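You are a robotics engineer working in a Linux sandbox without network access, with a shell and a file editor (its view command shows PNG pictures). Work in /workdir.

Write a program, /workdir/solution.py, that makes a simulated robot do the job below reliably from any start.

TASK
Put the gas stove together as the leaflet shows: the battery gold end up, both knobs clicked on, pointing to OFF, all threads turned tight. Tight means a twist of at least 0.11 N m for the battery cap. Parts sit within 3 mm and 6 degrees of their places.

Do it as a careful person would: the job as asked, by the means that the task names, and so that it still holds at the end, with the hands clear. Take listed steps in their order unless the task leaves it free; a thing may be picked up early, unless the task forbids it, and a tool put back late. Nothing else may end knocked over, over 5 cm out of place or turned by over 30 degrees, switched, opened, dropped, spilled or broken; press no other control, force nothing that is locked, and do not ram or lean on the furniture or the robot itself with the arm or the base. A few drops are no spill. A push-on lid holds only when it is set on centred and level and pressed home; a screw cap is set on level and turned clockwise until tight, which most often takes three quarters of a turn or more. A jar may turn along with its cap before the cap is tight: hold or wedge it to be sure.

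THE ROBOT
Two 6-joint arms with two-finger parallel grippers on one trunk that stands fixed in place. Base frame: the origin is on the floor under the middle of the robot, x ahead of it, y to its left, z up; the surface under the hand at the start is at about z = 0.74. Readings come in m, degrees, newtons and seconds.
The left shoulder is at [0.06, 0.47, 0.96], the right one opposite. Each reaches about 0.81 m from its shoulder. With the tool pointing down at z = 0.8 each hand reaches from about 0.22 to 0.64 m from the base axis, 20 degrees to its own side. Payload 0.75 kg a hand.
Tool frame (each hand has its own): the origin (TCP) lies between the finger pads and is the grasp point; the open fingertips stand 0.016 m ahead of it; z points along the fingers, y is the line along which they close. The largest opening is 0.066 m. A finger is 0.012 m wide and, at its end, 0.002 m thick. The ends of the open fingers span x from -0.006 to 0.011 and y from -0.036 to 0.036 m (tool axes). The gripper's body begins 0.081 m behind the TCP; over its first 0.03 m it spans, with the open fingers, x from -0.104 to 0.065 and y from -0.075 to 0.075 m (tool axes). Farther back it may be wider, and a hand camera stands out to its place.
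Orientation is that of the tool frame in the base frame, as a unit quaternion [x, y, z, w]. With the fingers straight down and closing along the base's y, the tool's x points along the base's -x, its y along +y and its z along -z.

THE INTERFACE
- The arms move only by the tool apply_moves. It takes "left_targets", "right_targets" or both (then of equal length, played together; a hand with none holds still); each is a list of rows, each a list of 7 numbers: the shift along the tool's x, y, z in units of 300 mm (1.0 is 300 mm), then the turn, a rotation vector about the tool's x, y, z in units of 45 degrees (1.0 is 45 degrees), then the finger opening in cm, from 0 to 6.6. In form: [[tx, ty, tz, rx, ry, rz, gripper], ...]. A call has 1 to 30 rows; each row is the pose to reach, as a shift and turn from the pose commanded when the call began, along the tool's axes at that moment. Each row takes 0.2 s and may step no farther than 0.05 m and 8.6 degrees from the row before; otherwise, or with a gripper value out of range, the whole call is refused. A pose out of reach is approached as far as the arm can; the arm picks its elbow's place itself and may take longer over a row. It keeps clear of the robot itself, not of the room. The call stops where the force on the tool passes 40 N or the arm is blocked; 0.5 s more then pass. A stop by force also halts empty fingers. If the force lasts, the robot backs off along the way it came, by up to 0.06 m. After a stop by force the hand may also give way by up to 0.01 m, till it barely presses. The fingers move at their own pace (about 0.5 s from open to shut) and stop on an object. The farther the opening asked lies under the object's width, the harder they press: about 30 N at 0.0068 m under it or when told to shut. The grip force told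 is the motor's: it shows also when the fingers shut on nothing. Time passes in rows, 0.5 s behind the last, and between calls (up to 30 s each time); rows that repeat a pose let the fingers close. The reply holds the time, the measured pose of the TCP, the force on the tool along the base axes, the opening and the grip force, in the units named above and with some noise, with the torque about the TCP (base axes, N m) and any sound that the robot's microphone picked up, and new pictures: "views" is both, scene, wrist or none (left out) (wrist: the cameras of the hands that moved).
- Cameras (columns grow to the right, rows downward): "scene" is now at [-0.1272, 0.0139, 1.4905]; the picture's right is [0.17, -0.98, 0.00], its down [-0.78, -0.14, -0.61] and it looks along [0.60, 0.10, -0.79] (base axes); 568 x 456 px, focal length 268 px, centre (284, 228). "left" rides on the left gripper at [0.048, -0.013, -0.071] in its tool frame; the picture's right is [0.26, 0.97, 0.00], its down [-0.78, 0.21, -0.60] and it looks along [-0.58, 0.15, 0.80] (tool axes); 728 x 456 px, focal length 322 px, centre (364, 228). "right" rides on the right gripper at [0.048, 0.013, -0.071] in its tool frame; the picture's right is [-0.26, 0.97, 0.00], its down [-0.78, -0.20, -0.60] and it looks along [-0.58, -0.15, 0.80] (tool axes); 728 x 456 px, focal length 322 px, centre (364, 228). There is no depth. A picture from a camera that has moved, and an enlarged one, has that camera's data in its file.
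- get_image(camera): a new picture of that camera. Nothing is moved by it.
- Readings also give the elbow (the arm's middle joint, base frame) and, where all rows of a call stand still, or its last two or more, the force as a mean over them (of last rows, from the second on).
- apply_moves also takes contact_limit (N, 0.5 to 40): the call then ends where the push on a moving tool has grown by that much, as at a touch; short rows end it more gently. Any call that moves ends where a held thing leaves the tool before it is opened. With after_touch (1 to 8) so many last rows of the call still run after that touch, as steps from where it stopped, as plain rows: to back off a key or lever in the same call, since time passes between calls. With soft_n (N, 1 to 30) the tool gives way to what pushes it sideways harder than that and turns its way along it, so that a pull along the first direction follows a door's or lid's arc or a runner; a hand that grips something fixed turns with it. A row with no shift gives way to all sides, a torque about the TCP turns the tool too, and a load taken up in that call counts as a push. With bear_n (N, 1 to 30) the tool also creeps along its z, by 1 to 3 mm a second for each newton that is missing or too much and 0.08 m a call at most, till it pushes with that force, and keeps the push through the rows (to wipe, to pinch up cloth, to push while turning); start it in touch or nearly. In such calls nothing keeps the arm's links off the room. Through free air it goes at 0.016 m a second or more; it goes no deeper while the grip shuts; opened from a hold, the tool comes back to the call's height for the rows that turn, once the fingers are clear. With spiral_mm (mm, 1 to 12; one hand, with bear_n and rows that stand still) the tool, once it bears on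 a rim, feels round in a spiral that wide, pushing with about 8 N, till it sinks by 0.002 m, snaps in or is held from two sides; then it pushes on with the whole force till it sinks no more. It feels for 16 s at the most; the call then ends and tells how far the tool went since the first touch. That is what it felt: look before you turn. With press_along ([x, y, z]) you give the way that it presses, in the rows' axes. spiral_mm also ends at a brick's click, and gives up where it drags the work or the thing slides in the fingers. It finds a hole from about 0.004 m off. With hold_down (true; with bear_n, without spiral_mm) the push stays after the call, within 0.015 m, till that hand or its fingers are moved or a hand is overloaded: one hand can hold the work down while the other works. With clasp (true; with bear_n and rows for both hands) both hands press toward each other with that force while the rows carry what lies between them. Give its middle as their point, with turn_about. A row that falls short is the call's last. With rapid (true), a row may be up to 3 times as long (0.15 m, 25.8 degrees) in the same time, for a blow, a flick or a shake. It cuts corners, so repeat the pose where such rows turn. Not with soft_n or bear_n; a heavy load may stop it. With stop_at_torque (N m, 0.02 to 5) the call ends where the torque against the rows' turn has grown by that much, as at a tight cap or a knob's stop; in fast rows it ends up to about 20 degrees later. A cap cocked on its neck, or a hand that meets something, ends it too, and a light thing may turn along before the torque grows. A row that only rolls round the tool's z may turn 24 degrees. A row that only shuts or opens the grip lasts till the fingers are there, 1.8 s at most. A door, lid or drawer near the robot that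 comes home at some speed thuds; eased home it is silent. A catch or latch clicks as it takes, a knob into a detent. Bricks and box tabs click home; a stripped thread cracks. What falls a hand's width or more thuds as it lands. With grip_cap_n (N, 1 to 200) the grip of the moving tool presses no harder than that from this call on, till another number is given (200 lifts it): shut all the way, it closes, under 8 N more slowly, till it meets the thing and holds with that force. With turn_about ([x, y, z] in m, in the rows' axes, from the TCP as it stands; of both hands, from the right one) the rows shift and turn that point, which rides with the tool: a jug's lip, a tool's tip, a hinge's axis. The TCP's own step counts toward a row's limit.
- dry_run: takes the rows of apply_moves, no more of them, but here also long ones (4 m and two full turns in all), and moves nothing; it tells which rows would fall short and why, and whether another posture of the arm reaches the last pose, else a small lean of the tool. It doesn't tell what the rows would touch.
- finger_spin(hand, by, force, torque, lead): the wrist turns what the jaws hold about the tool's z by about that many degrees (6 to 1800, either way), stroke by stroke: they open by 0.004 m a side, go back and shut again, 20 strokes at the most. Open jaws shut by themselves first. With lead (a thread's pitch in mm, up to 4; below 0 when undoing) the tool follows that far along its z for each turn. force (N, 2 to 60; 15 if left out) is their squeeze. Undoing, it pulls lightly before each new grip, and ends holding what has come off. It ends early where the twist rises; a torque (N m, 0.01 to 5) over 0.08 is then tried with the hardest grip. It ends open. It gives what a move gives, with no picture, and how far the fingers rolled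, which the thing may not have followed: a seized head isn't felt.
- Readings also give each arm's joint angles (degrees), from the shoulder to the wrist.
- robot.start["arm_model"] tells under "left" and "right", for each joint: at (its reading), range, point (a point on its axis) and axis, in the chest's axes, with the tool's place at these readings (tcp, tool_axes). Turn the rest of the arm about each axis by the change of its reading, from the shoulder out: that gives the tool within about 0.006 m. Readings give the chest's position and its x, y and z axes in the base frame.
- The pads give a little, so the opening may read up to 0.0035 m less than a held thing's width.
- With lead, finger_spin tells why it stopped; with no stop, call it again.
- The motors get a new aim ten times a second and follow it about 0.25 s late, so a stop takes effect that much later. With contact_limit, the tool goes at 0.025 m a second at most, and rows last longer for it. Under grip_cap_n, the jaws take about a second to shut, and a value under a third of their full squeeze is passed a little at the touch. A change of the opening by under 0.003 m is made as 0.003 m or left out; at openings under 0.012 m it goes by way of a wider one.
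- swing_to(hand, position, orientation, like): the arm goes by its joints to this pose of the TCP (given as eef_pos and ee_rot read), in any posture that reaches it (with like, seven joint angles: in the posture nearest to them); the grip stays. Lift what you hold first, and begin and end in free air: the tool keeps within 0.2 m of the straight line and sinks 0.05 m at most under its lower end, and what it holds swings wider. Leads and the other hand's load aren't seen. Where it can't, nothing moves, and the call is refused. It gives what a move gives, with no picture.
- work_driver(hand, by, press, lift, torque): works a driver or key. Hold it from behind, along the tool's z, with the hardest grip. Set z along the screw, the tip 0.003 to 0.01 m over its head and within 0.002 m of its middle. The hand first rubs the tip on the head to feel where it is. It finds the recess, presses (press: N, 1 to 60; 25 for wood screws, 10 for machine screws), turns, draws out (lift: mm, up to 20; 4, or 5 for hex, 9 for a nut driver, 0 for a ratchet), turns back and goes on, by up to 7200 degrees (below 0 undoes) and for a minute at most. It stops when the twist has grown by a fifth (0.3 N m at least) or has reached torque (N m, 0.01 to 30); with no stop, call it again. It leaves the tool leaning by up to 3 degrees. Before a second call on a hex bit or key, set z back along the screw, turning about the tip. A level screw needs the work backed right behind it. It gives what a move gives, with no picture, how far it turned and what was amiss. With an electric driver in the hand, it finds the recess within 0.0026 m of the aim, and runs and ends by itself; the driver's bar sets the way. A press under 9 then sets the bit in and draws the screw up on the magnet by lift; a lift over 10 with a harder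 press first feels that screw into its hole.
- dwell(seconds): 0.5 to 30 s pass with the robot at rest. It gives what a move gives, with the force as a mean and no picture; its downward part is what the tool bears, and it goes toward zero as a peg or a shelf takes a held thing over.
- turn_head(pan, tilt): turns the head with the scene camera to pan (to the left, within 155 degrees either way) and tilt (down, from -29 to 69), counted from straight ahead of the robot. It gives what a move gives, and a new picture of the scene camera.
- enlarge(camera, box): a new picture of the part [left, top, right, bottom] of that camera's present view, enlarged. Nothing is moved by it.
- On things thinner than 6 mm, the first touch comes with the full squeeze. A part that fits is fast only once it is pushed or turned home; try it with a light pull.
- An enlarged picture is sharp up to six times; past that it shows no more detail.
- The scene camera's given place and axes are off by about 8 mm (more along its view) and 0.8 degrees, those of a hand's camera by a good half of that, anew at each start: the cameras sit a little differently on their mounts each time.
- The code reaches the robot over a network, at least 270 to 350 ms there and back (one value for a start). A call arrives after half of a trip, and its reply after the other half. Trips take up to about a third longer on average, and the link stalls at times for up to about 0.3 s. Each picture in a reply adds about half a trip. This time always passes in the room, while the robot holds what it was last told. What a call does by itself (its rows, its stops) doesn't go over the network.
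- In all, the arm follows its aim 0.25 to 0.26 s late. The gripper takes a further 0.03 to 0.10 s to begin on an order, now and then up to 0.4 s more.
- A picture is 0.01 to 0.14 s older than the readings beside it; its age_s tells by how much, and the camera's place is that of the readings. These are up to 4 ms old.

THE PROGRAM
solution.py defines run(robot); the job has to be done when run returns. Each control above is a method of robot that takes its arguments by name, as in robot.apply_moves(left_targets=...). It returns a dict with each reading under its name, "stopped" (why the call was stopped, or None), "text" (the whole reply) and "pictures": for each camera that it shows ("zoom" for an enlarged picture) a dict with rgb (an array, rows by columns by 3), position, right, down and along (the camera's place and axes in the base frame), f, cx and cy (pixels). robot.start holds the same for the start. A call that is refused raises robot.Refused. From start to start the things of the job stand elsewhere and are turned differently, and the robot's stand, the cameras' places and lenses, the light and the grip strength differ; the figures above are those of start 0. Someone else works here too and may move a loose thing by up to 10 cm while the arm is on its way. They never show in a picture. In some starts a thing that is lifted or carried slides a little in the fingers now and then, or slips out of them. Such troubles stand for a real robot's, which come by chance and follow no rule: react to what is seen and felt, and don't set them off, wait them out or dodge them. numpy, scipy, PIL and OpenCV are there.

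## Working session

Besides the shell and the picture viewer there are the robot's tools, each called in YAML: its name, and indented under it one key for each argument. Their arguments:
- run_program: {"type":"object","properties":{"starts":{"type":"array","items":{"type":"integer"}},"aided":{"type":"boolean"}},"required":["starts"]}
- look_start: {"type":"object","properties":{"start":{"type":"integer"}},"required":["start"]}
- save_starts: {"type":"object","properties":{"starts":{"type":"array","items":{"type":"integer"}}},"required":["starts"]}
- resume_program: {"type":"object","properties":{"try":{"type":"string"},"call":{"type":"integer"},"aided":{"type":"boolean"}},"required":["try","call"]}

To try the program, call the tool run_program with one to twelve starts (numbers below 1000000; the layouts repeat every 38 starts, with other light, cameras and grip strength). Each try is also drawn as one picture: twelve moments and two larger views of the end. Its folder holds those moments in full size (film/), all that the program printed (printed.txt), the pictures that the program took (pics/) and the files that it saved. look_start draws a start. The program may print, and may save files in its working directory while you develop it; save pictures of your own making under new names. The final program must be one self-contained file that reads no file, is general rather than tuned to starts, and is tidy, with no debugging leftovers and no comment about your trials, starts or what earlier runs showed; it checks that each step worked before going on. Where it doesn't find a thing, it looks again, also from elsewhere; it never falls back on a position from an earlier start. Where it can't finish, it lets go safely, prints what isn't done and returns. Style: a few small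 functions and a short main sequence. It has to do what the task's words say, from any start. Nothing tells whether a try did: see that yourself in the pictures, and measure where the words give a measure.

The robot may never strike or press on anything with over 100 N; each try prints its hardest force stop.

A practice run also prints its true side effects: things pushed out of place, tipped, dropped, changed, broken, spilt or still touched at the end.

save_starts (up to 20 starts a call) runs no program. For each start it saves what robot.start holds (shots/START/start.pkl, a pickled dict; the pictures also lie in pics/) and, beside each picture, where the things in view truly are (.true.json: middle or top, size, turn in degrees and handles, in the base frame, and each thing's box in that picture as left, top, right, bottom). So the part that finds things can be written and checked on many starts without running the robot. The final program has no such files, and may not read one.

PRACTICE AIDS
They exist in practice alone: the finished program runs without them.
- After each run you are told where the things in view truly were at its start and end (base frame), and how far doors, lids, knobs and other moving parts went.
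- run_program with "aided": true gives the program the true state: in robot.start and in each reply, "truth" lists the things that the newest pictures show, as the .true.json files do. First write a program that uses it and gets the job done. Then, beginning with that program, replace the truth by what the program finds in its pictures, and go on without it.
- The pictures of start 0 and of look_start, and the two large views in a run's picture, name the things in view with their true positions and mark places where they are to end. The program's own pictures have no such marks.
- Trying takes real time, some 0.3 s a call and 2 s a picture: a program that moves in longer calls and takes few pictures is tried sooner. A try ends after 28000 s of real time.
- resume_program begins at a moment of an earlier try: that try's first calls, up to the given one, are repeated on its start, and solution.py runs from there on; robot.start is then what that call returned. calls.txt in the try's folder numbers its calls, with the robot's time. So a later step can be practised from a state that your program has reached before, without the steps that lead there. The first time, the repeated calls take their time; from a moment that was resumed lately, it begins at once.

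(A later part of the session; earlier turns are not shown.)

```bash
cd /workdir && cat src/4_arm.py src/5_bench.py
```

```text
# ---------------------------------------------------------------- arms

FRICTION = np.array([0.21, 0.7, 0.35, 0.12, 0.03, 0.25])     # degrees by which a moving joint trails its aim


class Arm:
    """One arm, driven in true poses: its joint offsets, sag and friction are made up for."""

    def __init__(self, robot, side):
        self.robot, self.side = robot, side
        self.offsets, self.mount_error, self.trail = np.zeros((3, 6))
        self.grip, self.droop, self.sightings, self.fingertips = OPEN, np.zeros(3), [], None
        self.held = None                # the pose of the part in the fingers, in the tool's frame
        self.snapped = False
        self.take(robot.start)
        self.mount = inv(self.read) @ camera_pose(robot.start["pictures"][side])
        self.anchor()

    def take(self, reply):
        self.reply = reply
        self.read = shift(*reply[self.side + "_eef_pos"])
        self.read[:3, :3] = Rotation.from_quat(reply[self.side + "_ee_rot"]).as_matrix()
        self.joints = inverse(self.side, self.read)
        self.width = reply[self.side + "_width"]
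        self.force = np.array(reply[self.side + "_wrist_force"])
        self.torque = reply[self.side + "_wrist_torque"][2]
        self.snapped |= "snap" in reply["text"].partition("heard:")[2]

    @property
    def pose(self):
        return forward(self.side, self.joints + self.offsets)

    def sag(self, q):
        reach = forward(self.side, q) @ [0, 0, -0.1, 1]
        return np.array([0, 2.3 * norm(reach[:2] - shoulder(self.side)[:2]), 0.6, 0, 0.1, 0])

    def anchor(self):
        """An absolute command to stay, after which the arm's aim is known again."""
        self.aim, self.wanted = forward(self.side, self.joints - self.sag(self.joints)), self.joints
        try:
            self.take(self.robot.swing_to(hand=self.side, position=self.aim[:3, 3].tolist(),
                                          orientation=Rotation.from_matrix(self.aim[:3, :3]).as_quat().tolist()))
            self.adrift = False
        except self.robot.Refused:
            self.adrift = True

    def send(self, aims, **options):
        """Plays the aims, 30 at a time."""
        for first in range(0, len(aims), 30):
            steps = [untwist(inv(self.aim) @ aim) for aim in aims[first:first + 30]]
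            rows = [[*map(float, s[:3] / 0.3), *map(float, np.degrees(s[3:]) / 45), 100 * self.grip] for s in steps]
            self.take(self.robot.apply_moves(**{self.side + "_targets": rows}, **options))
            self.aim = aims[first:first + 30][-1]
            if self.reply["stopped"]:
                note("STOPPED", self.reply["stopped"])
                self.aim, self.wanted = self.read, self.joints
                raise Trouble(self.reply["stopped"])
            if "out of reach" in self.reply["text"]:
                note("OUT OF REACH", self.reply["text"][-200:])
                self.anchor()
                raise Trouble("a pose was out of reach")

    def move(self, *goals, step=0.035, angle=7.0, rest=0, learn=0.0, **options):
        """Straight from goal to goal; the share learn of the miss at the end is made up for from then on."""
        aims, pose = [self.aim], shift(*self.droop) @ forward(self.side, self.wanted + self.offsets)
        for goal in goals:
            for pose in [eased(self.side, T) for T in between(pose, goal, step, angle)]:
                q = inverse(self.side, shift(*-self.droop) @ pose) - self.offsets
                self.trail, self.wanted = np.clip(self.trail + 4 * (q - self.wanted), -FRICTION, FRICTION), q
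                aims += between(aims[-1], forward(self.side, q - self.sag(q) + self.trail), 0.048, 8.4)
        self.send(aims[1:] + aims[-1:] * rest, **options)
        self.droop = np.clip(self.droop + learn * (self.pose - pose)[:3, 3], -0.012, 0.012)

    def settle(self, goal, within=0.001, tries=4):
        """Goes to a goal close by and mends the miss."""
        for _ in range(tries):
            self.move(goal, step=0.008, angle=3, learn=0.6)
            if norm((self.pose - goal)[:3, 3] * [1, 1, 0.5]) < within:
                break
        note("  settle", _ + 1, (self.pose - goal)[:3, 3] * 1e3)

    def set_grip(self, width, **options):
        self.grip = max(width, 0.0)
        self.send([self.aim] * 3, **options)

    def look(self, with_fingers=False):
        picture = self.robot.get_image(camera=self.side)["pictures"][self.side]
        view = View(picture, self.pose @ self.mount @ twist(self.mount_error))
        for side in () if with_fingers else (1, -1):
            knuckle = grid((-0.022, 0.027), side * (self.width / 2 + np.array([0, 0.038])), (-0.05, -0.037))
            for points in finger(self.width, side, (-0.0005, 0.055)), knuckle:
                view.hide(carry(self.pose, points))
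        return view


def parked(side):
    return tool((0.30, 0.47 * SIDE[side], 1.13))


def sight_fingers(arm, view):
    """Measures where the camera sits from the open fingers in its picture."""
    edges = np.vstack([finger_edges(1), finger_edges(-1)])
    nominal = view.pose @ inv(arm.mount)
    fits = [fit(view, lambda eye: edges, nominal @ shift(*offset), [0.005] * 3 + [0.003] * 3, (20, 10, 5, 3, 2))
            for offset in grid((-0.005, 0, 0.005), (-0.003, 0.003), (-0.006, 0, 0.006))]
    pose, _, share = max(fits, key=lambda result: result[2])
    note("fingers", arm.side, share, untwist(inv(nominal) @ pose)[:3] * 1e3)
    if share > 0.6:
        arm.fingertips = list(carry(inv(view.pose) @ pose, (0.004, 0, 0.016)))


def sight_stove(arm, stove):
    view = arm.look()
    pose, information, share, holes = locate_stove(view, stove, 0.055)
    note("  hob", holes, share, (pose - stove)[:3, 3] * 1e3)
    trusted = holes >= 3 or holes >= 1 and share > 0.45
    if trusted:
        about_tool = inv(pose) @ arm.pose
        play = [untwist(about_tool @ twist(v) @ inv(about_tool)) for v in np.diag([0.0005] * 3 + [0.0015] * 3)]
        whiten = inv(np.linalg.cholesky(inv(information) + np.transpose(play) @ play))
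        arm.sightings.append((arm.joints, inv(view.pose) @ pose, whiten))
    return trusted


def calibrate(arms, stove):
    """Joint offsets, camera mounts and the stove's place that explain what the hands' cameras saw."""
    def unpack(x):
        for k, arm in enumerate(arms):
            arm.offsets, arm.mount_error = x[12 * k:12 * k + 6], x[12 * k + 6:12 * k + 12]
        return shift(x[-3], x[-2], HOB) @ turn("z", x[-1])

    def misfit(x):
        placed, out = unpack(x), [(x - mean) / spread]
        for arm in arms:
            mount = arm.mount @ twist(arm.mount_error)
            if arm.fingertips:
                out.append((carry(mount, arm.fingertips) - (0.004, 0, 0.016)) / 0.0005)
            for q, seen, whiten in arm.sightings:
                out.append(whiten @ untwist(inv(forward(arm.side, q + arm.offsets) @ mount @ seen) @ placed))
        return np.concatenate(out)

    spread = np.r_[np.tile([1, 1, 1, 2, 2, 3] + [0.005] * 3 + [0.005] * 3, len(arms)), 0.02, 0.02, 1]
    mean = np.r_[np.zeros(12 * len(arms)), stove[:2, 3], heading(stove)]
    start = np.r_[np.concatenate([np.r_[arm.offsets, arm.mount_error] for arm in arms]), mean[-3:]]
    return unpack(least_squares(misfit, start, x_scale=spread, loss="soft_l1", max_nfev=15).x)


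# ---------------------------------------------------------------- the bench

class Part:
    def __init__(self, name, kind, pose):
        self.name, self.kind, self.pose, self.fitted = name, kind, pose, False


def on_hob(T):
    return shift(T[0, 3], T[1, 3], HOB) @ turn("z", heading(T))


def gripping(hold, tilt):
    """The tool's pose in the frame of the part that it holds."""
    half, t = (hold.high - hold.low) / 2, np.radians(tilt)
    back = max((half - 0.005 * abs(np.sin(t))) / np.cos(t), 0.001)
    return (turn("z", hold.angle) @ tool((hold.along, hold.across, hold.low + half), 0, tilt)
            @ shift(-0.0039 + 0.076 * back, 0, back - 0.016))


def viewing(grasp, kind):
    """The pose from which the hand looks at a part before it takes it and after it has let go."""
    away = 0.04 + 0.5 * kind.shape.radius
    return shift(z=away / 2) @ grasp @ shift(z=-away / 2)


# One carry; kind is how the part will lie at the target.
Plan = namedtuple("Plan", "cost arm hold tilt source target kind")


class Bench:
    """The arms, the stove and the parts, as far as they are known."""

    def __init__(self, robot):
        self.robot, self.parts, self.failures = robot, [], []
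        self.arms = [Arm(robot, side) for side in SIDE]
        self.overview, self.scene, self.stove = robot.start["pictures"]["scene"], None, None

    def find_stove(self):
        """Finds the stove with the head camera, and sets the arms and all cameras right by it."""
        for arm in self.arms:
            arm.move(parked(arm.side))
        for tilt in (None, 52, 45, 60):
            if tilt:
                self.overview = self.robot.turn_head(pan=0, tilt=tilt)["pictures"]["scene"]
            self.scene = table_view(self.robot, self.overview, camera_pose(self.overview))
            seen, _, _, holes = locate_stove(self.scene, shift(0.5, 0, HOB), 0.4)
            if holes >= 6:
                break
        else:
            raise Trouble("the stove is not in sight")
        self.stove = on_hob(seen)
        for arm, burners in zip(self.arms, (BURNERS, BURNERS[::-1])):
            self.survey(arm, carry(self.stove, np.pad(burners, ((0, 0), (0, 1)))))
        self.scene.pose = self.stove @ inv(seen) @ self.scene.pose

    def survey(self, arm, burners):
        """Looks at the near and the far burner from several sides to learn how the arm and its camera are off."""
        for far, back, up, swing, tilt in ((0, 0.12, 0.17, 0, 0), (0, 0.10, 0.11, 50, 0), (0, 0.10, 0.11, -50, 0),
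                                           (0, 0.11, 0.05, 0, 40), (0, 0.07, 0.20, 20, -15), (0, 0.10, 0.07, -25, 15),
                                           (0, 0.08, 0.08, 25, 5), (1, 0.16, 0.10, 0, 25), (1, 0.10, 0.06, 15, 42),
                                           (1, 0.12, 0.07, -25, 35)):
            burner = burners[far]
            azimuth = bearing(arm.side, burner) + swing
            arm.move(tool(burner + carry(turn("z", azimuth), (-back, 0, up)), azimuth, tilt), rest=1)
            if not arm.fingertips:
                sight_fingers(arm, arm.look(with_fingers=True))
                self.stove = calibrate(self.arms, self.stove)
            if sight_stove(arm, self.stove):
                self.stove = calibrate(self.arms, self.stove)
        arm.move(shift(z=0.1) @ arm.pose, parked(arm.side))
        note(arm.side, len(arm.sightings), arm.offsets, arm.mount_error[:3] * 1e3, np.degrees(arm.mount_error[3:]), self.stove[:3, 3] * 1e3)

    def missing(self):
        names = [part.name for part in self.parts]
        return [name for name in KINDS if names.count(name) < sum(name == step for step, _ in STEPS)]

    def take_stock(self, view, reach):
        """Adds the missing parts that the view shows on the hob or on the table."""
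        x, y = grid(np.arange(-0.26, 0.48, 0.003), np.arange(-0.645, 0.65, 0.003)).T
        hob = (abs(x) < 0.135) & (abs(y) < 0.25)
        taken = np.any([np.hypot(x - i, y - j) < 0.02 for i, j in (WELL, *BURNERS)], 0)
        spots = carry(self.stove, np.c_[x, y, np.where(hob, 0, TABLE - HOB)])
        free = ~taken & (hob | (x < 0.1) | (abs(y + 0.03) > 0.27)) & (norm(spots - view.pose[:3, 3], axis=1) < reach)
        view.hide(grid((0.16, 0.182), (-0.6, 0.6), [0.83]))
        found = []
        for level in hob, ~hob:
            shown = spots[free & level]
            shown = shown[view.shows(shown + [0, 0, 0.02])]
            found += [(share, name, pose) for name in self.missing() for pose, share in search(view, KINDS[name], shown)]
            view.hide(carry(self.stove, grid((-0.135, 0.135), (-0.25, 0.25), (-0.06, 0))))
        for share, name, pose in sorted(found, key=lambda entry: -entry[0]):
            if share > 0.6 and name in self.missing() and all(
                    apart(pose, part.pose) > 0.7 * (KINDS[name].shape.radius + part.kind.shape.radius) for part in self.parts):
                self.parts.append(Part(name, KINDS[name], upright(pose)))
                note("found", name, share, pose[:3, 3] * 1e3)

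    def seat(self, name, place):
        return self.stove @ shift(*place, KINDS[name].seat) @ turn("z", 45 * (KINDS[name].shape is SUPPORT))

    def close_view(self, point):
        """The head camera's enlarged picture of one place, with both arms out of the way."""
        for arm in self.arms:
            self.park(arm)
        u, v = self.scene.pixel(point) / ZOOM
        picture = self.robot.enlarge(camera="scene", box=[u - 47, v - 38, u + 47, v + 38])["pictures"]["zoom"]
        return View(picture, self.scene.pose)

    def follow_stove(self):
        rough, holes = match_holes(self.scene, self.stove, 0.12)
        if holes >= 4:
            stove = fit(self.scene, lambda eye: STOVE_EDGES, on_hob(rough), [0.005, 0.005, 0, 0, 0, 0.02])[0]
            for part in self.parts:
                part.pose = stove @ inv(self.stove) @ part.pose if part.fitted else part.pose
            note("stove moved", (stove - self.stove)[:3, 3] * 1e3, heading(stove) - heading(self.stove))
            self.stove = stove

    def look_again(self, name, place):
        """Forgets the loose parts that the head camera no longer sees in their places, and seeks them anew."""
        for arm in self.arms:
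            self.park(arm)
        self.scene = table_view(self.robot, self.overview, self.scene.pose)
        self.follow_stove()
        kind, seat = KINDS[name], self.seat(name, place)
        for part in [part for part in self.parts if not part.fitted]:
            pose, share = match(self.scene, part.kind, part.pose, 0.006)
            if share > 0.62 and (part.name != name or apart(pose, seat) > 0.02):
                part.pose = upright(pose)
            else:
                note("lost", part.name, share)
                self.parts.remove(part)
        if name in self.missing():
            turns = np.arange(15) * kind.period / 15
            pose, share = match(self.scene, kind, seat, 0.021, tilt=0.15, floor=kind.entry - kind.seat, turns=turns)
            note("at seat", name, share, (pose - seat)[:3, 3] * 1e3, lean(pose))
            if share > 0.62:
                self.parts.append(Part(name, kind, steadied(pose)))
        self.take_stock(self.scene, 2.0)

    def find(self, name, seat):
        """The loose part of this name that lies best for the seat; the hands' cameras help to seek it."""
        for angle, arm in itertools.product((-65, -30, 10), self.arms):
            loose = [part for part in self.parts if part.name == name and not part.fitted]
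            if loose and name not in self.missing():
                break
            azimuth = angle * SIDE[arm.side]
            self.travel(arm, tool(carry(shift(*shoulder(arm.side)) @ turn("z", azimuth), (0.27, 0, 0.02)), azimuth, -12))
            self.take_stock(arm.look(), 0.5)
        loose = [part for part in self.parts if part.name == name and not part.fitted]
        if not loose:
            raise Trouble("it is nowhere to be seen")
        side = np.sign(seat[1, 3] - self.stove[1, 3])
        return max(loose, key=lambda part: side * part.pose[1, 3] + (apart(part.pose, seat) < 0.03))

    def clearance(self, points, *spared):
        """The least distance (over the last but one axis) of the points from all but the things at the spared poses."""
        x, y, z = np.moveaxis(carry(inv(self.stove), points), -1, 0)
        gaps = [z + HOB - TABLE, np.maximum(points[..., 0] - 0.18, points[..., 2] - 0.83), 0.65 - y,
                np.maximum.reduce([abs(x) - 0.135, abs(y) - 0.25, z]),
                np.maximum.reduce([0.18 + 0.3 * z - x, abs(y + 0.03) - 0.26, z - 0.2])]
        fixtures = [(WELL, 0.017, 0.012), ((0.1, -0.26), 0.02, -0.02)]
        fixtures += [(place, 0.01, 0.02) for place in BURNERS] + [(place, 0.003, 0.013) for place in STEMS]
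        things = [(self.stove @ shift(*place), radius, height, False) for place, radius, height in fixtures]
        things += [(part.pose, part.kind.shape.radius, part.kind.shape.height, part.kind.shape is DRIP) for part in self.parts]
        for pose, radius, height, dish in things:
            if all(apart(pose, other) > 0.012 for other in spared):
                way = points - pose[:3, 3]
                beside = np.hypot(way[..., 0], way[..., 1]) - radius
                gaps.append(np.maximum(abs(beside) - 0.003 if dish else beside, way[..., 2] - height))
        return np.minimum.reduce(gaps).min(-1)

    def stance(self, arm, part, kind, grip, opening, pose, sweep=0):
        """The cost of the best way to hold the part at this pose, and the pose turned accordingly."""
        first = 0 if kind.period else bearing(arm.side, pose[:3, 3]) - heading(pose) - facing(grip)
        frames = [pose @ turn("z", first + a) for a in (range(0, 360, kind.period) if kind.period else range(-105, 106, 15))]
        frames = [frame for frame in frames if norm((frame @ grip @ shift(z=-HAND))[:3, 3] - shoulder(arm.side)) < 0.596]
        if not frames or grip[2, 2] > -0.5:
            return np.inf, pose
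        grips = [turn("z", -sweep) @ grip, turn("z", sweep) @ grip, shift(z=0.03) @ grip, viewing(grip, kind)]
        points = np.vstack([carry(T, hand_points(opening)) for T in grips[1 - bool(sweep):2] + grips[3:]])
        room = self.clearance(carry_all(frames, points), pose, part.pose)
        costs = [(roll(arm.side, frame @ grip) / 120) ** 2 for frame in frames] + 300 * np.maximum(0.012 - room, 0)
        best = np.inf, pose
        for k in np.argsort(costs):
            if room[k] > 0.002 and costs[k] < best[0]:
                cost = costs[k] + max(strain(arm.side, frames[k] @ T) for T in grips)
                best = min(best, (cost, frames[k]), key=lambda entry: entry[0])
        return best

    def plan(self, part, source, target, before, after, sweep=0):
        """The best way for one hand to take the part from the source to the target, lying as before and after."""
        best, change = Plan(np.inf, *[None] * 6), after.shape.frame @ inv(before.shape.frame)
        for arm, hold in itertools.product(self.arms, before.holds):
            for tilt in hold.tilts:
                grip = gripping(hold, tilt)
                put, seat = self.stance(arm, part, after, change @ grip, hold.opening, target, sweep)
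                cost = put + (tilt / 28) ** 2 + hold.cost + 0.8 * (hold.across * SIDE[arm.side] > 0.01)
                cost += 1.5 * self.failures.count((part.name, arm, hold, tilt))
                if cost < best.cost:
                    take, start = self.stance(arm, part, before, grip, hold.opening, source)
                    best = min(best, Plan(cost + take, arm, hold, tilt, start, seat, after), key=lambda plan: plan.cost)
        return best

    def free_spots(self, part, kind):
        """Poses on the hob and on the table in which the part can be put down on its way."""
        radius = KINDS[part.name].shape.radius
        spots = [(x, y, 0) for x, y in grid((-0.09, -0.03), np.arange(-0.18, 0.19, 0.06))
                 if x - radius > -0.132 and abs(y) + radius < 0.245]
        spots += [(x, y, TABLE - HOB) for x, y in grid([-0.205], np.arange(-0.24, 0.25, 0.06)) if radius < 0.04]
        spots += [(x, y, TABLE - HOB) for x, y in grid((-0.12, 0), (-0.45, -0.37, 0.37, 0.45))]
        body = circle(0, 0, 0.012, kind.shape.radius)[:, :3]
        spots = [self.stove @ shift(*spot) for spot in spots]
        return [spot @ turn("z", angle) for spot in spots for angle in range(0, kind.period or 1, 45)
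                if apart(spot, part.pose) > 0.04 and not any(apart(spot, other.pose) < 0.066 and other.kind.shape is DRIP
                                                             for other in self.parts if other is not part)
                and self.clearance(carry(spot, np.vstack([body, body * [0.5, 0.5, 1]])), part.pose) > 0.0115]

    def route(self, part, seat):
        """The next carry of the part: to its seat or, where no hand can do that well, to a spot between.

        A part that has fallen over is first turned up again, a quarter turn with each carry.
        """
        kind, *tipped = POSTURES[part.name]
        sweep, halfway = 20 * (kind.shape is LID), kind if part.kind is kind else tipped[0]
        if part.kind is kind:
            best = self.plan(part, part.pose, seat, kind, kind, sweep)
        else:
            best = min((self.plan(part, part.pose, spot, part.kind, kind)
                        for spot in [shift(*part.pose[:3, 3])] + self.free_spots(part, kind)), key=lambda plan: plan.cost)
        cost, direct = best.cost, part.kind is kind
        for halt in self.free_spots(part, halfway) if cost > 5 + 2 * (not direct) else []:
            second = self.plan(part, halt, seat if halfway is kind else halt, halfway, kind, sweep * (halfway is kind))
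            if second.cost + 3 < cost:
                first = self.plan(part, part.pose, halt, part.kind, halfway)
                if first.cost + second.cost + 3 + 2 * apart(halt, part.pose) < cost:
                    best, cost, direct = first, first.cost + second.cost + 3 + 2 * apart(halt, part.pose), False
        if cost == np.inf:
            raise Trouble("no hand can get at it")
        note("plan", part.name, best.arm.side, "direct" if direct else "relay", round(cost, 1), best.hold[:3], best.tilt, best.source[:3, 3] * 1e3, round(heading(best.source)), best.target[:3, 3] * 1e3, round(heading(best.target)), [[k is x for k in POSTURES[part.name]].index(True) for x in (part.kind, best.kind)])
        return best, direct

    def park(self, arm):
        if apart(arm.pose, parked(arm.side)) > 0.03 or arm.pose[2, 3] < 1.1:
            self.glide(arm, parked(arm.side))

    def travel(self, arm, goal, part=None):
        self.park(self.arms[self.arms[0] is arm])
        self.glide(arm, goal, part)

    def course(self, arm, goal):
        """Poses on the way to the goal: round the leaflet, and turning the way that the wrist allows."""
        corners = [arm.pose, goal]
        for k, end in enumerate([arm.pose, goal]):
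            x, y, _ = carry(inv(self.stove), end[:3, 3])
            if x > 0.08 and abs(y) > 0.25 and apart(arm.pose, goal) > 0.15:
                corners.insert(1 if k == 0 else -1, shift(0.05 - x) @ end)
        path = [arm.pose]
        for A, B in zip(corners, corners[1:]):
            swing = roll(arm.side, B) + bearing(arm.side, B[:3, 3]) - roll(arm.side, A) - bearing(arm.side, A[:3, 3])
            unswung = shift(*B[:3, 3]) @ turn("z", -swing) @ shift(*-B[:3, 3]) @ B
            steps = between(A, unswung, min(0.025, max(apart(A, B), 0.001) * 10 / max(abs(swing), 1)), 7)
            path += [shift(*T[:3, 3]) @ turn("z", swing * (k + 1) / len(steps)) @ shift(*-T[:3, 3]) @ T
                     for k, T in enumerate(steps)]
        return path

    def glide(self, arm, goal, part=None):
        """Up, across and down to the goal. A part is carried low over what lies under it, so that it cannot fall far."""
        path, points, spared = self.course(arm, goal), hand_points(OPEN), []
        floor = np.array([T[2, 3] for T in path])
        if part:
            edges = part.kind.shape.edges
            points = np.vstack([hand_points(arm.width), carry(arm.held, edges[::1 + len(edges) // 120, :3])])
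            spared, floor = [part.pose], np.r_[floor[0] + 0.02, np.full(len(path) - 2, floor.min()), floor[-1]]
        rises = np.arange(0, 0.25, 0.005)
        cloud = carry_all([eased(arm.side, shift(z=z - T[2, 3]) @ T) for T, z in zip(path, floor)], points)
        room = np.array([self.clearance(cloud + [0, 0, rise + 0.004 * bool(part)], *spared) for rise in rises])
        tight = room < np.minimum(0.018, room[20] - 0.002)
        heights = floor + ((rises + 0.005)[:, None] * tight).max(0)
        if part:
            heights = grey_closing(maximum_filter1d(heights, 3, mode="nearest"), 4, mode="nearest")
        else:
            heights = np.maximum(floor, min(max(heights[tight.any(0)], default=0), 1.0))
        arm.move(*[shift(z=z - T[2, 3]) @ T for T, z in zip(path, heights)], goal)
        if arm.adrift:
            arm.anchor()
```

```bash
cd /workdir && cat src/6_handling.py; cat dev/wrap.py; cat build.sh
```

```text
# ---------------------------------------------------------------- handling

def holding(arm, hold):
    return max(hold.width - 0.0055, 0.0005) < arm.width < hold.width + 0.003


def pick(bench, part, plan):
    """Looks at the part from close by and takes it."""
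    arm, hold, kind, grip = plan.arm, plan.hold, part.kind, gripping(plan.hold, plan.tilt)
    arm.grip = OPEN
    bench.travel(arm, viewing(plan.source @ grip, kind))
    view = arm.look()
    seen, share = match(view, kind, plan.source, 0.012, 0.0045, 0.005 + np.radians(lean(plan.source)))
    note("  inspect", part.name, share, (seen - plan.source)[:3, 3] * 1e3, "turn", wrap(heading(seen) - heading(plan.source)))
    show(view, kind.shape, seen)
    if share < 0.5 or abs(wrap(heading(seen) - heading(plan.source))) > 15:
        raise Trouble("it is no longer as it was seen")
    seen, above = steadied(seen), kind.shape.height - hold.low
    arm.grip, arm.snapped = hold.opening, False
    arm.move(shift(z=above + 0.012) @ seen @ grip, step=0.015)
    arm.settle(shift(z=above + 0.004) @ seen @ grip, 0.0013)
    arm.settle(shift(z=0.004) @ seen @ grip, 0.0015, 1)
    arm.settle(seen @ grip, 0.0013, 2)
    if norm((arm.pose - seen @ grip)[:3, 3]) > 0.0025:
        arm.settle(seen @ grip, 0.002, 4)
    arm.set_grip(hold.width - 0.009, grip_cap_n=200)
    note("  gripped", arm.width, (arm.pose - seen @ grip)[:3, 3] * 1e3)
    if not holding(arm, hold):
        raise Trouble("the fingers did not close on it")
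    held, middle = inv(arm.pose) @ seen, turn("z", hold.angle) @ shift(hold.along, hold.across)
    arm.held = shift(y=(inv(grip) @ middle - held @ middle)[1, 3]) @ held


def sight_held(arm, view, shape):
    """Corrects the part's pose in the fingers by the picture; tells how well the part is seen there."""
    expected, span = arm.pose @ arm.held, np.arange(-0.009, 0.0091, 0.0015)
    slack = [0.002, 0.002, 0.002, 0.04, 0.04, 0.03 * (shape in (KNOB, SUPPORT))]
    pose, share = refine(view, shape.outline, [expected], np.zeros((1, 3)), slack)
    if share < 0.8:
        tips = arm.pose @ shift(0.004, 0, 0.012)
        poses = [tips @ turn("y", pitch) @ turn("x", bank) @ inv(tips) @ expected
                 for pitch in (0, -5, 5, -10, 10, -16, 16) for bank in (0, -3, 3, -8, 8)]
        other, better = refine(view, shape.outline, poses, grid(span, [0], span) @ arm.pose[:3, :3].T, slack)
        pose, share = (other, better) if better > share + 0.15 else (pose, share)
    note("  held", share, (inv(expected) @ pose)[:3, 3] * 1e3, np.degrees(untwist(inv(expected) @ pose)[3:]))
    show(view, shape, pose)
    if share > 0.35:
        arm.held = inv(arm.pose) @ pose
    return share


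def sight_seat(bench, view, seat, onto=None):
    """The seat's pose as this view has it, from the holes and rims of the hob and from what the part goes onto."""
    marks = moved(inv(seat) @ bench.stove, STOVE_EDGES)
    if not onto:
        return fit(view, lambda eye: marks, seat, [0.0007, 0.0007, 0.0004, 0.001, 0.001, 0.002], (6, 4, 2, 2))[0]
    foot, span = (0, 0, HOB + onto[1] - seat[2, 3]), np.arange(-0.009, 0.0091, 0.0015)
    marks = marks[view.shows(carry(seat, marks[:, :3]))]
    pose, share = refine(view, lambda eye: np.vstack([marks, placed(onto[0], foot, eye)]), [seat],
                         grid(span, span, (-0.003, -0.0015, 0, 0.0015, 0.003)), [0.002, 0.002, 0.001] + [0.005] * 3)
    note("  onto", share, (pose - seat)[:3, 3] * 1e3)
    return shift(*(pose - seat)[:3, 3]) @ seat if share > 0.35 else sight_seat(bench, view, seat)


def present(bench, part, arm, target, depth, onto=None):
    """Brings the held part over the target; gives the tool's pose at which it will be there."""
    bench.travel(arm, shift(z=depth + 0.012) @ target @ inv(arm.held), part)
    view = arm.look()
    sight_held(arm, view, part.kind.shape)
    if part.kind.shape not in (DRIP, SUPPORT):
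        view.hide(carry(arm.pose @ arm.held, part.kind.shape.edges[:, :3]))
    seen = sight_seat(bench, view, target, onto)
    note("  seat", (seen - target)[:3, 3] * 1e3)
    return seen @ inv(arm.held)


def feel_in(arm, goal, enough):
    """Lowers the part to the goal; while it stands on a rim, circles and then pecks round. Tells whether it got there."""
    def height():
        return arm.pose[2, 3] - goal[2, 3]

    arm.move(shift(z=-0.002) @ goal, step=0.002)
    note("  down", (arm.pose - goal)[:3, 3] * 1e3, arm.force)
    for radius in (0.002, 0.003, 0.0045):
        if height() > enough:
            arm.move(*[shift(*point) @ goal for point in circle(0, 0, max(height() - 0.004, -0.002), radius, 10)[:, :3]])
            arm.move(shift(z=-0.002) @ goal, step=0.002)
            note("  wiggle", radius, (arm.pose - goal)[:3, 3] * 1e3, arm.force)
    for x, y in circle(0, 0, 0, 0.0023, 6)[[0, 3, 1, 4, 2, 5], :2]:
        if height() > enough:
            arm.settle(shift(x, y, height() + 0.003) @ goal, 0.001, 2)
            arm.move(shift(x, y, -0.002) @ goal, step=0.002)
            note("  wiggle peck", (arm.pose - goal)[:3, 3] * 1e3, arm.force)
    return height() < enough


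def insert(bench, part, plan):
    """Puts the held part into its seat; gives the tool's pose there."""
    arm, kind = plan.arm, part.kind
    depth = kind.entry - kind.rest
    for _ in range(2):
        goal = present(bench, part, arm, shift(z=kind.rest - kind.seat) @ plan.target, depth, kind.onto)
        arm.settle(shift(z=depth + 0.006) @ goal, 0.0012, 2)
        arm.settle(shift(z=depth + 0.003) @ goal, 0.0008, 4)
        levels = [depth - 0.008, 0] if depth > 0.0105 else [0]
        if all(feel_in(arm, shift(z=level) @ goal, min(depth / 2, 0.004)) for level in levels) or kind.shape in (DRIP, SUPPORT):
            return goal
    raise Trouble("it does not go in")


def put_down(bench, part, plan, spot, kind):
    """Puts the held part down at the spot, lying as this kind."""
    arm = plan.arm
    arm.held, part.kind = arm.held @ part.kind.shape.frame @ inv(kind.shape.frame), kind
    goal = present(bench, part, arm, spot, 0.004)
    arm.settle(shift(z=0.006) @ goal, 0.0015, 2)
    arm.move(shift(z=-0.002) @ goal, step=0.002)
    note("  put", (arm.pose - goal)[:3, 3] * 1e3, arm.force)
    part.pose = spot
    let_go(part, plan)


def let_go(part, plan):
    arm = plan.arm
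    depth = part.kind.shape.height - carry(inv(arm.held), finger(arm.width, 1, [0]))[:, 2].min()
    arm.move(arm.pose)
    arm.held = None
    arm.set_grip(plan.hold.opening)
    grasp = arm.pose
    arm.move(shift(z=depth + 0.005) @ grasp, step=0.008)
    arm.grip = OPEN
    arm.move(viewing(grasp, part.kind))


def click_on(arm, goal):
    """Presses the knob on, harder and harder, until it is heard to snap."""
    for depth in np.arange(0.005, 0.046, 0.003):
        if arm.snapped or arm.force[2] > 32:
            break
        arm.move(shift(z=-depth) @ goal, step=0.003)
        note("  press", (arm.pose - goal)[:3, 3] * 1e3, arm.force, heard(arm.reply))
    return arm.snapped


def tighten(plan, goal):
    """Screws the battery cap down stroke by stroke, until the twist has risen well over what tight needs."""
    arm, grip, cap = plan.arm, inv(plan.arm.held), goal @ plan.arm.held
    middle, centre = bearing(arm.side, cap[:3, 3]), shift(*cap[:3, 3])
    half = max(a for a in range(15, 61, 5)
               if a == 15 or all(strain(arm.side, centre @ turn("z", middle + b) @ grip) < np.inf for b in (a, -a)))
    start, turned_by, twists = middle + wrap(heading(cap) - middle), 0, [0]

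    def at(angle, press=0.0):
        height = max(centre[2, 3] - HOB - PITCH * turned_by / 360, 0)
        return shift(*centre[:2, 3], HOB + height - press) @ turn("z", angle) @ grip

    while turned_by < 1500:
        arm.set_grip(0, grip_cap_n=28)
        stroke = np.arange(start, middle - half, -4.0)[1:]
        for angles in np.array_split(stroke, 1 + len(stroke) // 10) if len(stroke) else []:
            arm.move(*[at(angle, 0.002) for angle in angles])
            turned_by += 4 * len(angles)
            note("  stroke", turned_by, ((arm.pose @ inv(grip))[:3, 3] - [*centre[:2, 3], HOB]) * 1e3, arm.force, arm.torque, arm.width, heard(arm.reply))
            twists.append(arm.torque)
            if min(twists[-2:]) > TIGHT:
                return True
        arm.move(arm.pose)
        arm.set_grip(plan.hold.opening)
        start, grip = middle + half, gripping(plan.hold, plan.tilt)
        arm.move(*[at(angle) for angle in np.linspace(middle - half, start, 9)])
        arm.settle(at(start), 0.0015, 2)
    return False


def sits(bench, kind, seat):
    """Whether the head camera sees a part of this kind level in the seat."""
    view = bench.close_view(seat[:3, 3])
    seen = sight_seat(bench, view, seat)
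    pose, share = match(view, kind, seen, 0.009, tilt=0.1, floor=kind.entry - kind.seat)
    note("  sits", [n for n in KINDS if KINDS[n] is kind][0], share, (pose - seen)[:3, 3] * 1e3, "lean", lean(pose), "turn", wrap(heading(pose) - heading(seen)), (seen - seat)[:3, 3] * 1e3)
    show(view, kind.shape, pose, kind.entry - kind.seat)
    head_check(bench, kind, seat)
    return (share > 0.6 and apart(pose, seen) < 0.003 and np.radians(lean(pose)) * kind.shape.radius < 0.0016
            and abs(wrap(heading(pose) - heading(seen))) < 6)


def advance(bench, part, seat):
    """Carries the part once: into its seat, or to a spot from which it can be got there."""
    shape, there = part.kind.shape, apart(part.pose, seat) < 0.005 and part.kind is KINDS[part.name]
    if there and shape not in (LID, KNOB) and sits(bench, part.kind, seat):
        part.pose, part.fitted = seat, True
        return
    plan, direct = bench.route(part, seat)
    arm, kind = plan.arm, part.kind
    bench.failures.append((part.name, arm, plan.hold, plan.tilt))
    pick(bench, part, plan)
    try:
        if not direct:
            put_down(bench, part, plan, plan.target, plan.kind)
        elif there and (shape is LID or shape is KNOB and abs(wrap(heading(part.pose) - heading(seat))) < 10):
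            goal = arm.pose
        else:
            goal = insert(bench, part, plan)
    except Trouble:
        if arm.held is not None and holding(arm, plan.hold):
            put_down(bench, part, plan, plan.source, kind)
        raise
    if direct:
        part.pose = plan.target
        fast = tighten(plan, goal) if shape is LID else shape is not KNOB or click_on(arm, goal)
        let_go(part, plan)
        part.fitted = fast and sits(bench, part.kind, plan.target)
        if not part.fitted:
            raise Trouble("it does not sit right" if fast else "it is not fast")
    bench.failures.pop()


def retreat(arm):
    """Opens the fingers and lifts the hand clear."""
    for _ in range(3):
        try:
            arm.held = None
            arm.set_grip(min(arm.width + 0.014, OPEN))
            return arm.move(shift(z=np.clip(0.93 - arm.pose[2, 3], 0, 0.05)) @ arm.pose, step=0.01)
        except Trouble:
            continue


def fit_part(bench, name, place):
    """Does one step of the leaflet, with a new look and a new try after each mishap."""
    mishap = False
    for _ in range(8):
        try:
            if mishap:
                bench.look_again(name, place)
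            mishap, seat = False, bench.seat(name, place)
            part = bench.find(name, seat)
            advance(bench, part, seat)
            if part.fitted:
                return
        except Trouble as trouble:
            mishap = True
            print(f"{name}: {trouble}")
            note("TROUBLE", name, trouble)
            for arm in bench.arms:
                retreat(arm)
    raise Trouble(f"the {name} could not be fitted")


def run(robot):
    bench, steps = Bench(robot), list(STEPS)
    try:
        bench.find_stove()
        bench.take_stock(bench.scene, 2.0)
        while steps:
            fit_part(bench, *steps[0])
            steps.pop(0)
        print("The stove is put together.")
    except Trouble as trouble:
        for arm in bench.arms:
            retreat(arm)
        print(f"Stopped, as {trouble}. Not done:", ", ".join(name for name, _ in steps))




# ---- development wrapper
import pickle as _pickle, traceback as _tb, time as _time, zlib as _zlib
_LOG = []
_NOTES = open('notes.txt', 'w')
class _Rec:
    def __init__(s, r): s._r = r; s.start = r.start; s.Refused = r.Refused; s._add('start', {}, r.start)
    def _add(s, name, kw, rep):
        d = {k: v for k, v in rep.items() if k != 'pictures'}
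        d['pictures'] = {k: {**{a: b for a, b in p.items() if a != 'rgb'}, 'crc': _zlib.crc32(np.ascontiguousarray(p['rgb']).tobytes())} for k, p in (rep.get('pictures') or {}).items()}
        _LOG.append((name, kw, d))
    def __getattr__(s, name):
        def call(**kw):
            rep = getattr(s._r, name)(**kw); s._add(name, kw, rep); return rep
        return call
def note(*a):
    np.set_printoptions(suppress=True, linewidth=200, precision=2)
    print('[%d]' % (len(_LOG) - 1), *[round(float(x), 4 if abs(x) < .1 else 2) if isinstance(x, float) else x for x in a], file=_NOTES, flush=True)
_run = run
def run(robot):
    try: _run(_Rec(robot))
    except Exception: print(_tb.format_exc())
    finally: _pickle.dump(_LOG, open('log.pkl', 'wb'))
_SHOWN = []
def show(view, shape, T, floor=-1.0):
    _SHOWN.append((len(_LOG) - 1, view.pixel(carry(T, shape.outline(carry(inv(T), view.pose[:3, 3]), floor)[:, :3])).astype('f4')))
    _pickle.dump(_SHOWN, open('shown.pkl', 'wb'))

def heard(reply):
    return [l for l in reply['text'].split('\n') if 'heard' in l]
def head_check(bench, kind, seat):
    name = [n for n in KINDS if KINDS[n] is kind][0]
    tr = [t for t in _LOG[-1][2].get('truth', []) if t['name'].split()[-1] == name.split()[-1] and t['name'].split()[0] in (name.split()[0], 'igniter', 'stove')]
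    c = [t for t in bench.robot.start.get('truth', []) if t['name'] == 'gas stove']
    if tr and c:
        place = np.array([c[0]['centre'][0], c[0]['centre'][1] + .011, HOB]) + (inv(bench.stove) @ seat)[:3, 3] + [0, 0, kind.shape.height / 2]
        t = min(tr, key=lambda t: norm(t['centre'] - place))
        note('  TRUE', (t['centre'] - place) * 1e3, t['tilt'], t['yaw'])
#!/bin/bash
cd /workdir; cat $(ls src/*.py | LC_ALL=C sort) > dev/all.py; cat dev/all.py dev/wrap.py > solution.py; python -m py_compile solution.py
```

```bash
cd /workdir && cat dev/util.py dev/cs.py dev/harvest.py dev/ev1.py; ls runs | tail -30; ls dev
```

```text
exec(open('/workdir/dev/base.py').read())
import glob, json, os, sys
np.set_printoptions(suppress=True,linewidth=200,precision=2)
def load(p): return pickle.load(open(glob.glob(p)[-1]+'/log.pkl','rb'))
def rectify(pic,c,z,half=(.16,.28),res=.0005):
    X,Y=np.meshgrid(np.arange(half[0],-half[0],-res),np.arange(half[1],-half[1],-res),indexing='ij')
    uv=proj(pic,np.stack([X+c[0],Y+c[1],0*X+z],-1)).astype(np.float32)
    return cv2.remap(pic['rgb'],uv[...,0]-.5,uv[...,1]-.5,cv2.INTER_CUBIC)
def mosaic(ims,cols,path='/workdir/pics/a.png',scale=1,rgb=True):
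    h=max(i.shape[0] for i in ims); w=max(i.shape[1] for i in ims)
    rows=-(-len(ims)//cols); o=np.zeros((rows*h,cols*w,3),np.uint8)
    for k,i in enumerate(ims):
        if i.ndim==2: i=np.dstack([i]*3)
        o[k//cols*h:k//cols*h+i.shape[0],k%cols*w:k%cols*w+i.shape[1]]=i[...,::-1] if rgb else i
    if scale!=1: o=cv2.resize(o,None,fx=scale,fy=scale,interpolation=cv2.INTER_AREA if scale<1 else cv2.INTER_CUBIC)
    cv2.imwrite(path,o)
import zlib
def loadrun(p):
    d=sorted(glob.glob(p if '/' in p else '/workdir/runs/'+p))[-1]
    L=pickle.load(open(d+'/log.pkl','rb')); idx={}
    cache=d+'/crc.pkl'
    if os.path.exists(cache): idx=pickle.load(open(cache,'rb'))
    else:
        for f in glob.glob(d+'/pics/*.png'):
            idx[zlib.crc32(np.ascontiguousarray(cv2.imread(f)[...,::-1]).tobytes())]=f
        try: pickle.dump(idx,open(cache,'wb'))
        except OSError: pass
    for n,kw,r in L:
        for p in r['pictures'].values(): p['file']=idx.get(p['crc'])
    return L
def getpic(L,i,key=None):
    ps=L[i][2]['pictures']; p=dict(ps[key] if key else list(ps.values())[0])
    p['rgb']=np.ascontiguousarray(cv2.imread(p['file'])[...,::-1]); return p
exec(open('/workdir/dev/det0.py').read())
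def show(*a): pass
def cases(kind=None,name=None,pat='*'):
    return [c for f in sorted(glob.glob('/workdir/dev/cases_%s.pkl'%pat)) for c in pickle.load(open(f,'rb')) if kind in (None,c['kind']) and (name is None or name in c['name'])]
def cview(c):
    v=View(dict(rgb=np.ascontiguousarray(cv2.imread(c['file'])[...,::-1]),f=c['f'],cx=c['centre'][0],cy=c['centre'][1]),c['pose']); v.clear=cv2.imdecode(c['clear'],0); return v
def crop(v,shape,T,size=400,floor=-1,dots=True,label='',mx=9):
    E=shape.outline(carry(inv(T),v.pose[:3,3]),floor); p=v.pixel(carry(T,E[:,:3])); q=np.clip(p,0,v.rgb.shape[1::-1]); c=(q.min(0)+q.max(0))/2; z=min(size/(np.ptp(q,axis=0).max()*1.12),mx)
    im=cv2.warpAffine((255*(v.rgb/255.)**.7).astype('u1'),np.array([[z,0,size/2-z*(c[0]-.5)],[0,z,size/2-z*(c[1]-.5)]]),(size,size),flags=cv2.INTER_CUBIC)
    if dots:
        for u,w in (p-c)*z+size/2: cv2.circle(im,(int(round(u)),int(round(w))),1,(0,255,0),-1)
    cv2.putText(im,label,(5,20),0,.6,(255,255,0),2); return im
# replays a run with its own code and stores the inputs of each close look
import sys
exec(open('/workdir/dev/rp.py').read())
d=sorted(glob.glob('/workdir/runs/'+sys.argv[1]))[-1]; L=loadrun(d)
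G={}; src=open(d+'/solution.py').read(); os.chdir('/tmp'); exec(src,G)
R=Replay(L); cases=[]
G['note']=lambda *a:None; G['show']=lambda *a:None; G['_LOG'].append((0,0,{})); G['print']=lambda *a:None
def pack(kind,name,view,T,**kw):
    p=list(L[R.i][2]['pictures'].values())[0]
    cases.append(dict(kind=kind,name=name,run=d[-8:],call=R.i,file=p['file'],pose=view.pose.copy(),f=view.f,centre=view.centre,clear=cv2.imencode('.png',view.clear)[1],T=T.copy(),truth=L[R.i][2].get('truth'),**kw))
m0,h0,p0,c0=G['match'],G['sight_held'],G['present'],G['Bench'].close_view
nm=lambda f:[n for n,k in G['KINDS'].items() if f(k)][0]
ctx={}
def match(view,kind,T,radius,*a,**k):
    if radius==.012: pack('inspect',nm(lambda x:x is kind),view,T)
    if radius==.009: pack('sits',nm(lambda x:x is kind),view,T,stove=ctx['stove'])
    return m0(view,kind,T,radius,*a,**k)
def present(bench,part,arm,target,*a):
    ctx.update(stove=bench.stove,target=target); return p0(bench,part,arm,target,*a)
def held(arm,view,shape):
    pack('held',nm(lambda x:x.shape is shape),view,arm.pose@arm.held,tool=arm.pose,side=arm.side,width=arm.width,**ctx); return h0(arm,view,shape)
G.update(match=match,sight_held=held,present=present)
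try: G['_run'](R)
except (Replay.End,AssertionError) as e: print('ended',R.i,len(L),repr(e))
pickle.dump(cases,open('/workdir/dev/cases_%s.pkl'%d.split('/')[-1],'wb')); print(len(cases))
exec(open('/workdir/dev/cs.py').read())
C=cases('inspect',None,sys.argv[1]); R={}
for c in C:
    v=cview(c); k=KINDS[c['name']]; t0=time.time()
    T,s=match(v,k,c['T'],.012,.0045)
    R.setdefault(c['name'],[]).append((c['run'][-3:],c['call'],s,(T-c['T'])[:3,3]*1e3,time.time()-t0))
for n,r in R.items():
    print('%16s'%n,'%.1fs'%np.mean([x[4] for x in r]),' '.join('%d/%.0f'%(100*x[2],x[3][2])+('@%s:%d'%x[:2] if x[2]<.68 or abs(x[3][2])>3.5 else '') for x in r))
005_start10
005_start16
006_start4
007_start10
008_start29
009_start29
010_start38
010_start39
010_start40
010_start41
010_start42
010_start43
010_start44
010_start46
010_start47
010_start48
010_start49
010_start50
011_start77
011_start78
011_start82
011_start84
012_start84
012_start85
012_start86
012_start87
012_start88
012_start89
012_start90
012_start91
a1.pkl
a1.py
a2.pkl
a2.py
a3.py
a4.py
a5.py
a6.pkl
a6.py
a7.py
a8.py
all.py
base.py
cases_011_start77.pkl
cases_011_start78.pkl
cases_011_start82.pkl
cases_012_start84.pkl
cases_012_start85.pkl
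cases_012_start86.pkl
cases_012_start87.pkl
cases_012_start88.pkl
cases_012_start89.pkl
cases_012_start90.pkl
cases_012_start91.pkl
collect.py
core.py
cs.py
det0.py
det1.py
e1.py
e2.py
e3.py
e4.py
e5.py
ed.py
eng.py
ev1.py
ev2.py
ev3.py
harvest.py
ins.py
plantest.py
rp.py
see.py
shape.py
shapefit.py
sits.py
sv.py
tr.py
util.py
v.py
wrap.py
```

```bash
cd /workdir && grep -v settle runs/012*84/notes.txt | awk -F'[][]' '$2>=365 && $2<=420' | cut -c1-170
```

```text
[370]   sits small flame ring 0.95 [1.8  0.12 0.01] lean 0.52 turn 0.0 [0.1  0.07 0.08]
[370]   TRUE [1.   0.   0.05] 0 -151.0
[370] plan large burner cap left direct 0.8 (0, 0, 0) 0 [266.47 -62.23 740.  ] -24 [490.16 186.5  842.  ] -33
[372]   inspect large burner cap 0.93 [ 0.38 -0.69  1.88] turn 0.0
[379]   gripped 0.043 [-0.56 -0.09 -1.3 ]
[380] STOPPED stopped in row 5 (left hand): the held thing left the tool; the commanded pose is now the measured one
[380] TROUBLE large burner cap stopped in row 5 (left hand): the held thing left the tool; the commanded pose is now the measured one
[391] stove moved [-0.05 -0.03 -0.  ] -0.0085
[391] lost large burner cap 0.0
[391] at seat large burner cap 0.0 [-4.01  9.78 -0.  ] 3.67
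[391] found large burner cap 1.0 [282.44 -12.18 740.  ]
[391] plan large burner cap left direct 2.8 (0, 0, 0) 20 [282.44 -12.18 740.  ] 40 [490.13 186.47 842.  ] -33
[393]   inspect large burner cap 0.98 [ 1.99 -0.91 -2.7 ] turn 0.0
[402]   gripped 0.0427 [ 0.85 -0.39  0.45]
[404]   held 0.94 [-0.62  0.69 -0.65] [-0.66  1.92  0.  ]
[404]   seat [-0.32  0.44 -0.14]
[408]   down [ 0.92 -1.25  1.53] [-0.8  1.4  5.2]
[414]   sits large burner cap 1.0 [ 1.56 -1.69 -0.  ] lean 0.47 turn -0.0 [ 0.09 -0.02  0.05]
[414]   TRUE [-0. -2.  7.] 180 174.0
[414] plan small burner cap right direct 2.2 (0, 0, 0) 20 [246.02 115.28 739.99] 117 [489.64 -83.53 842.  ] 42
[416]   inspect small burner cap 0.87 [ 0.17 -1.83  0.19] turn 0.0
```

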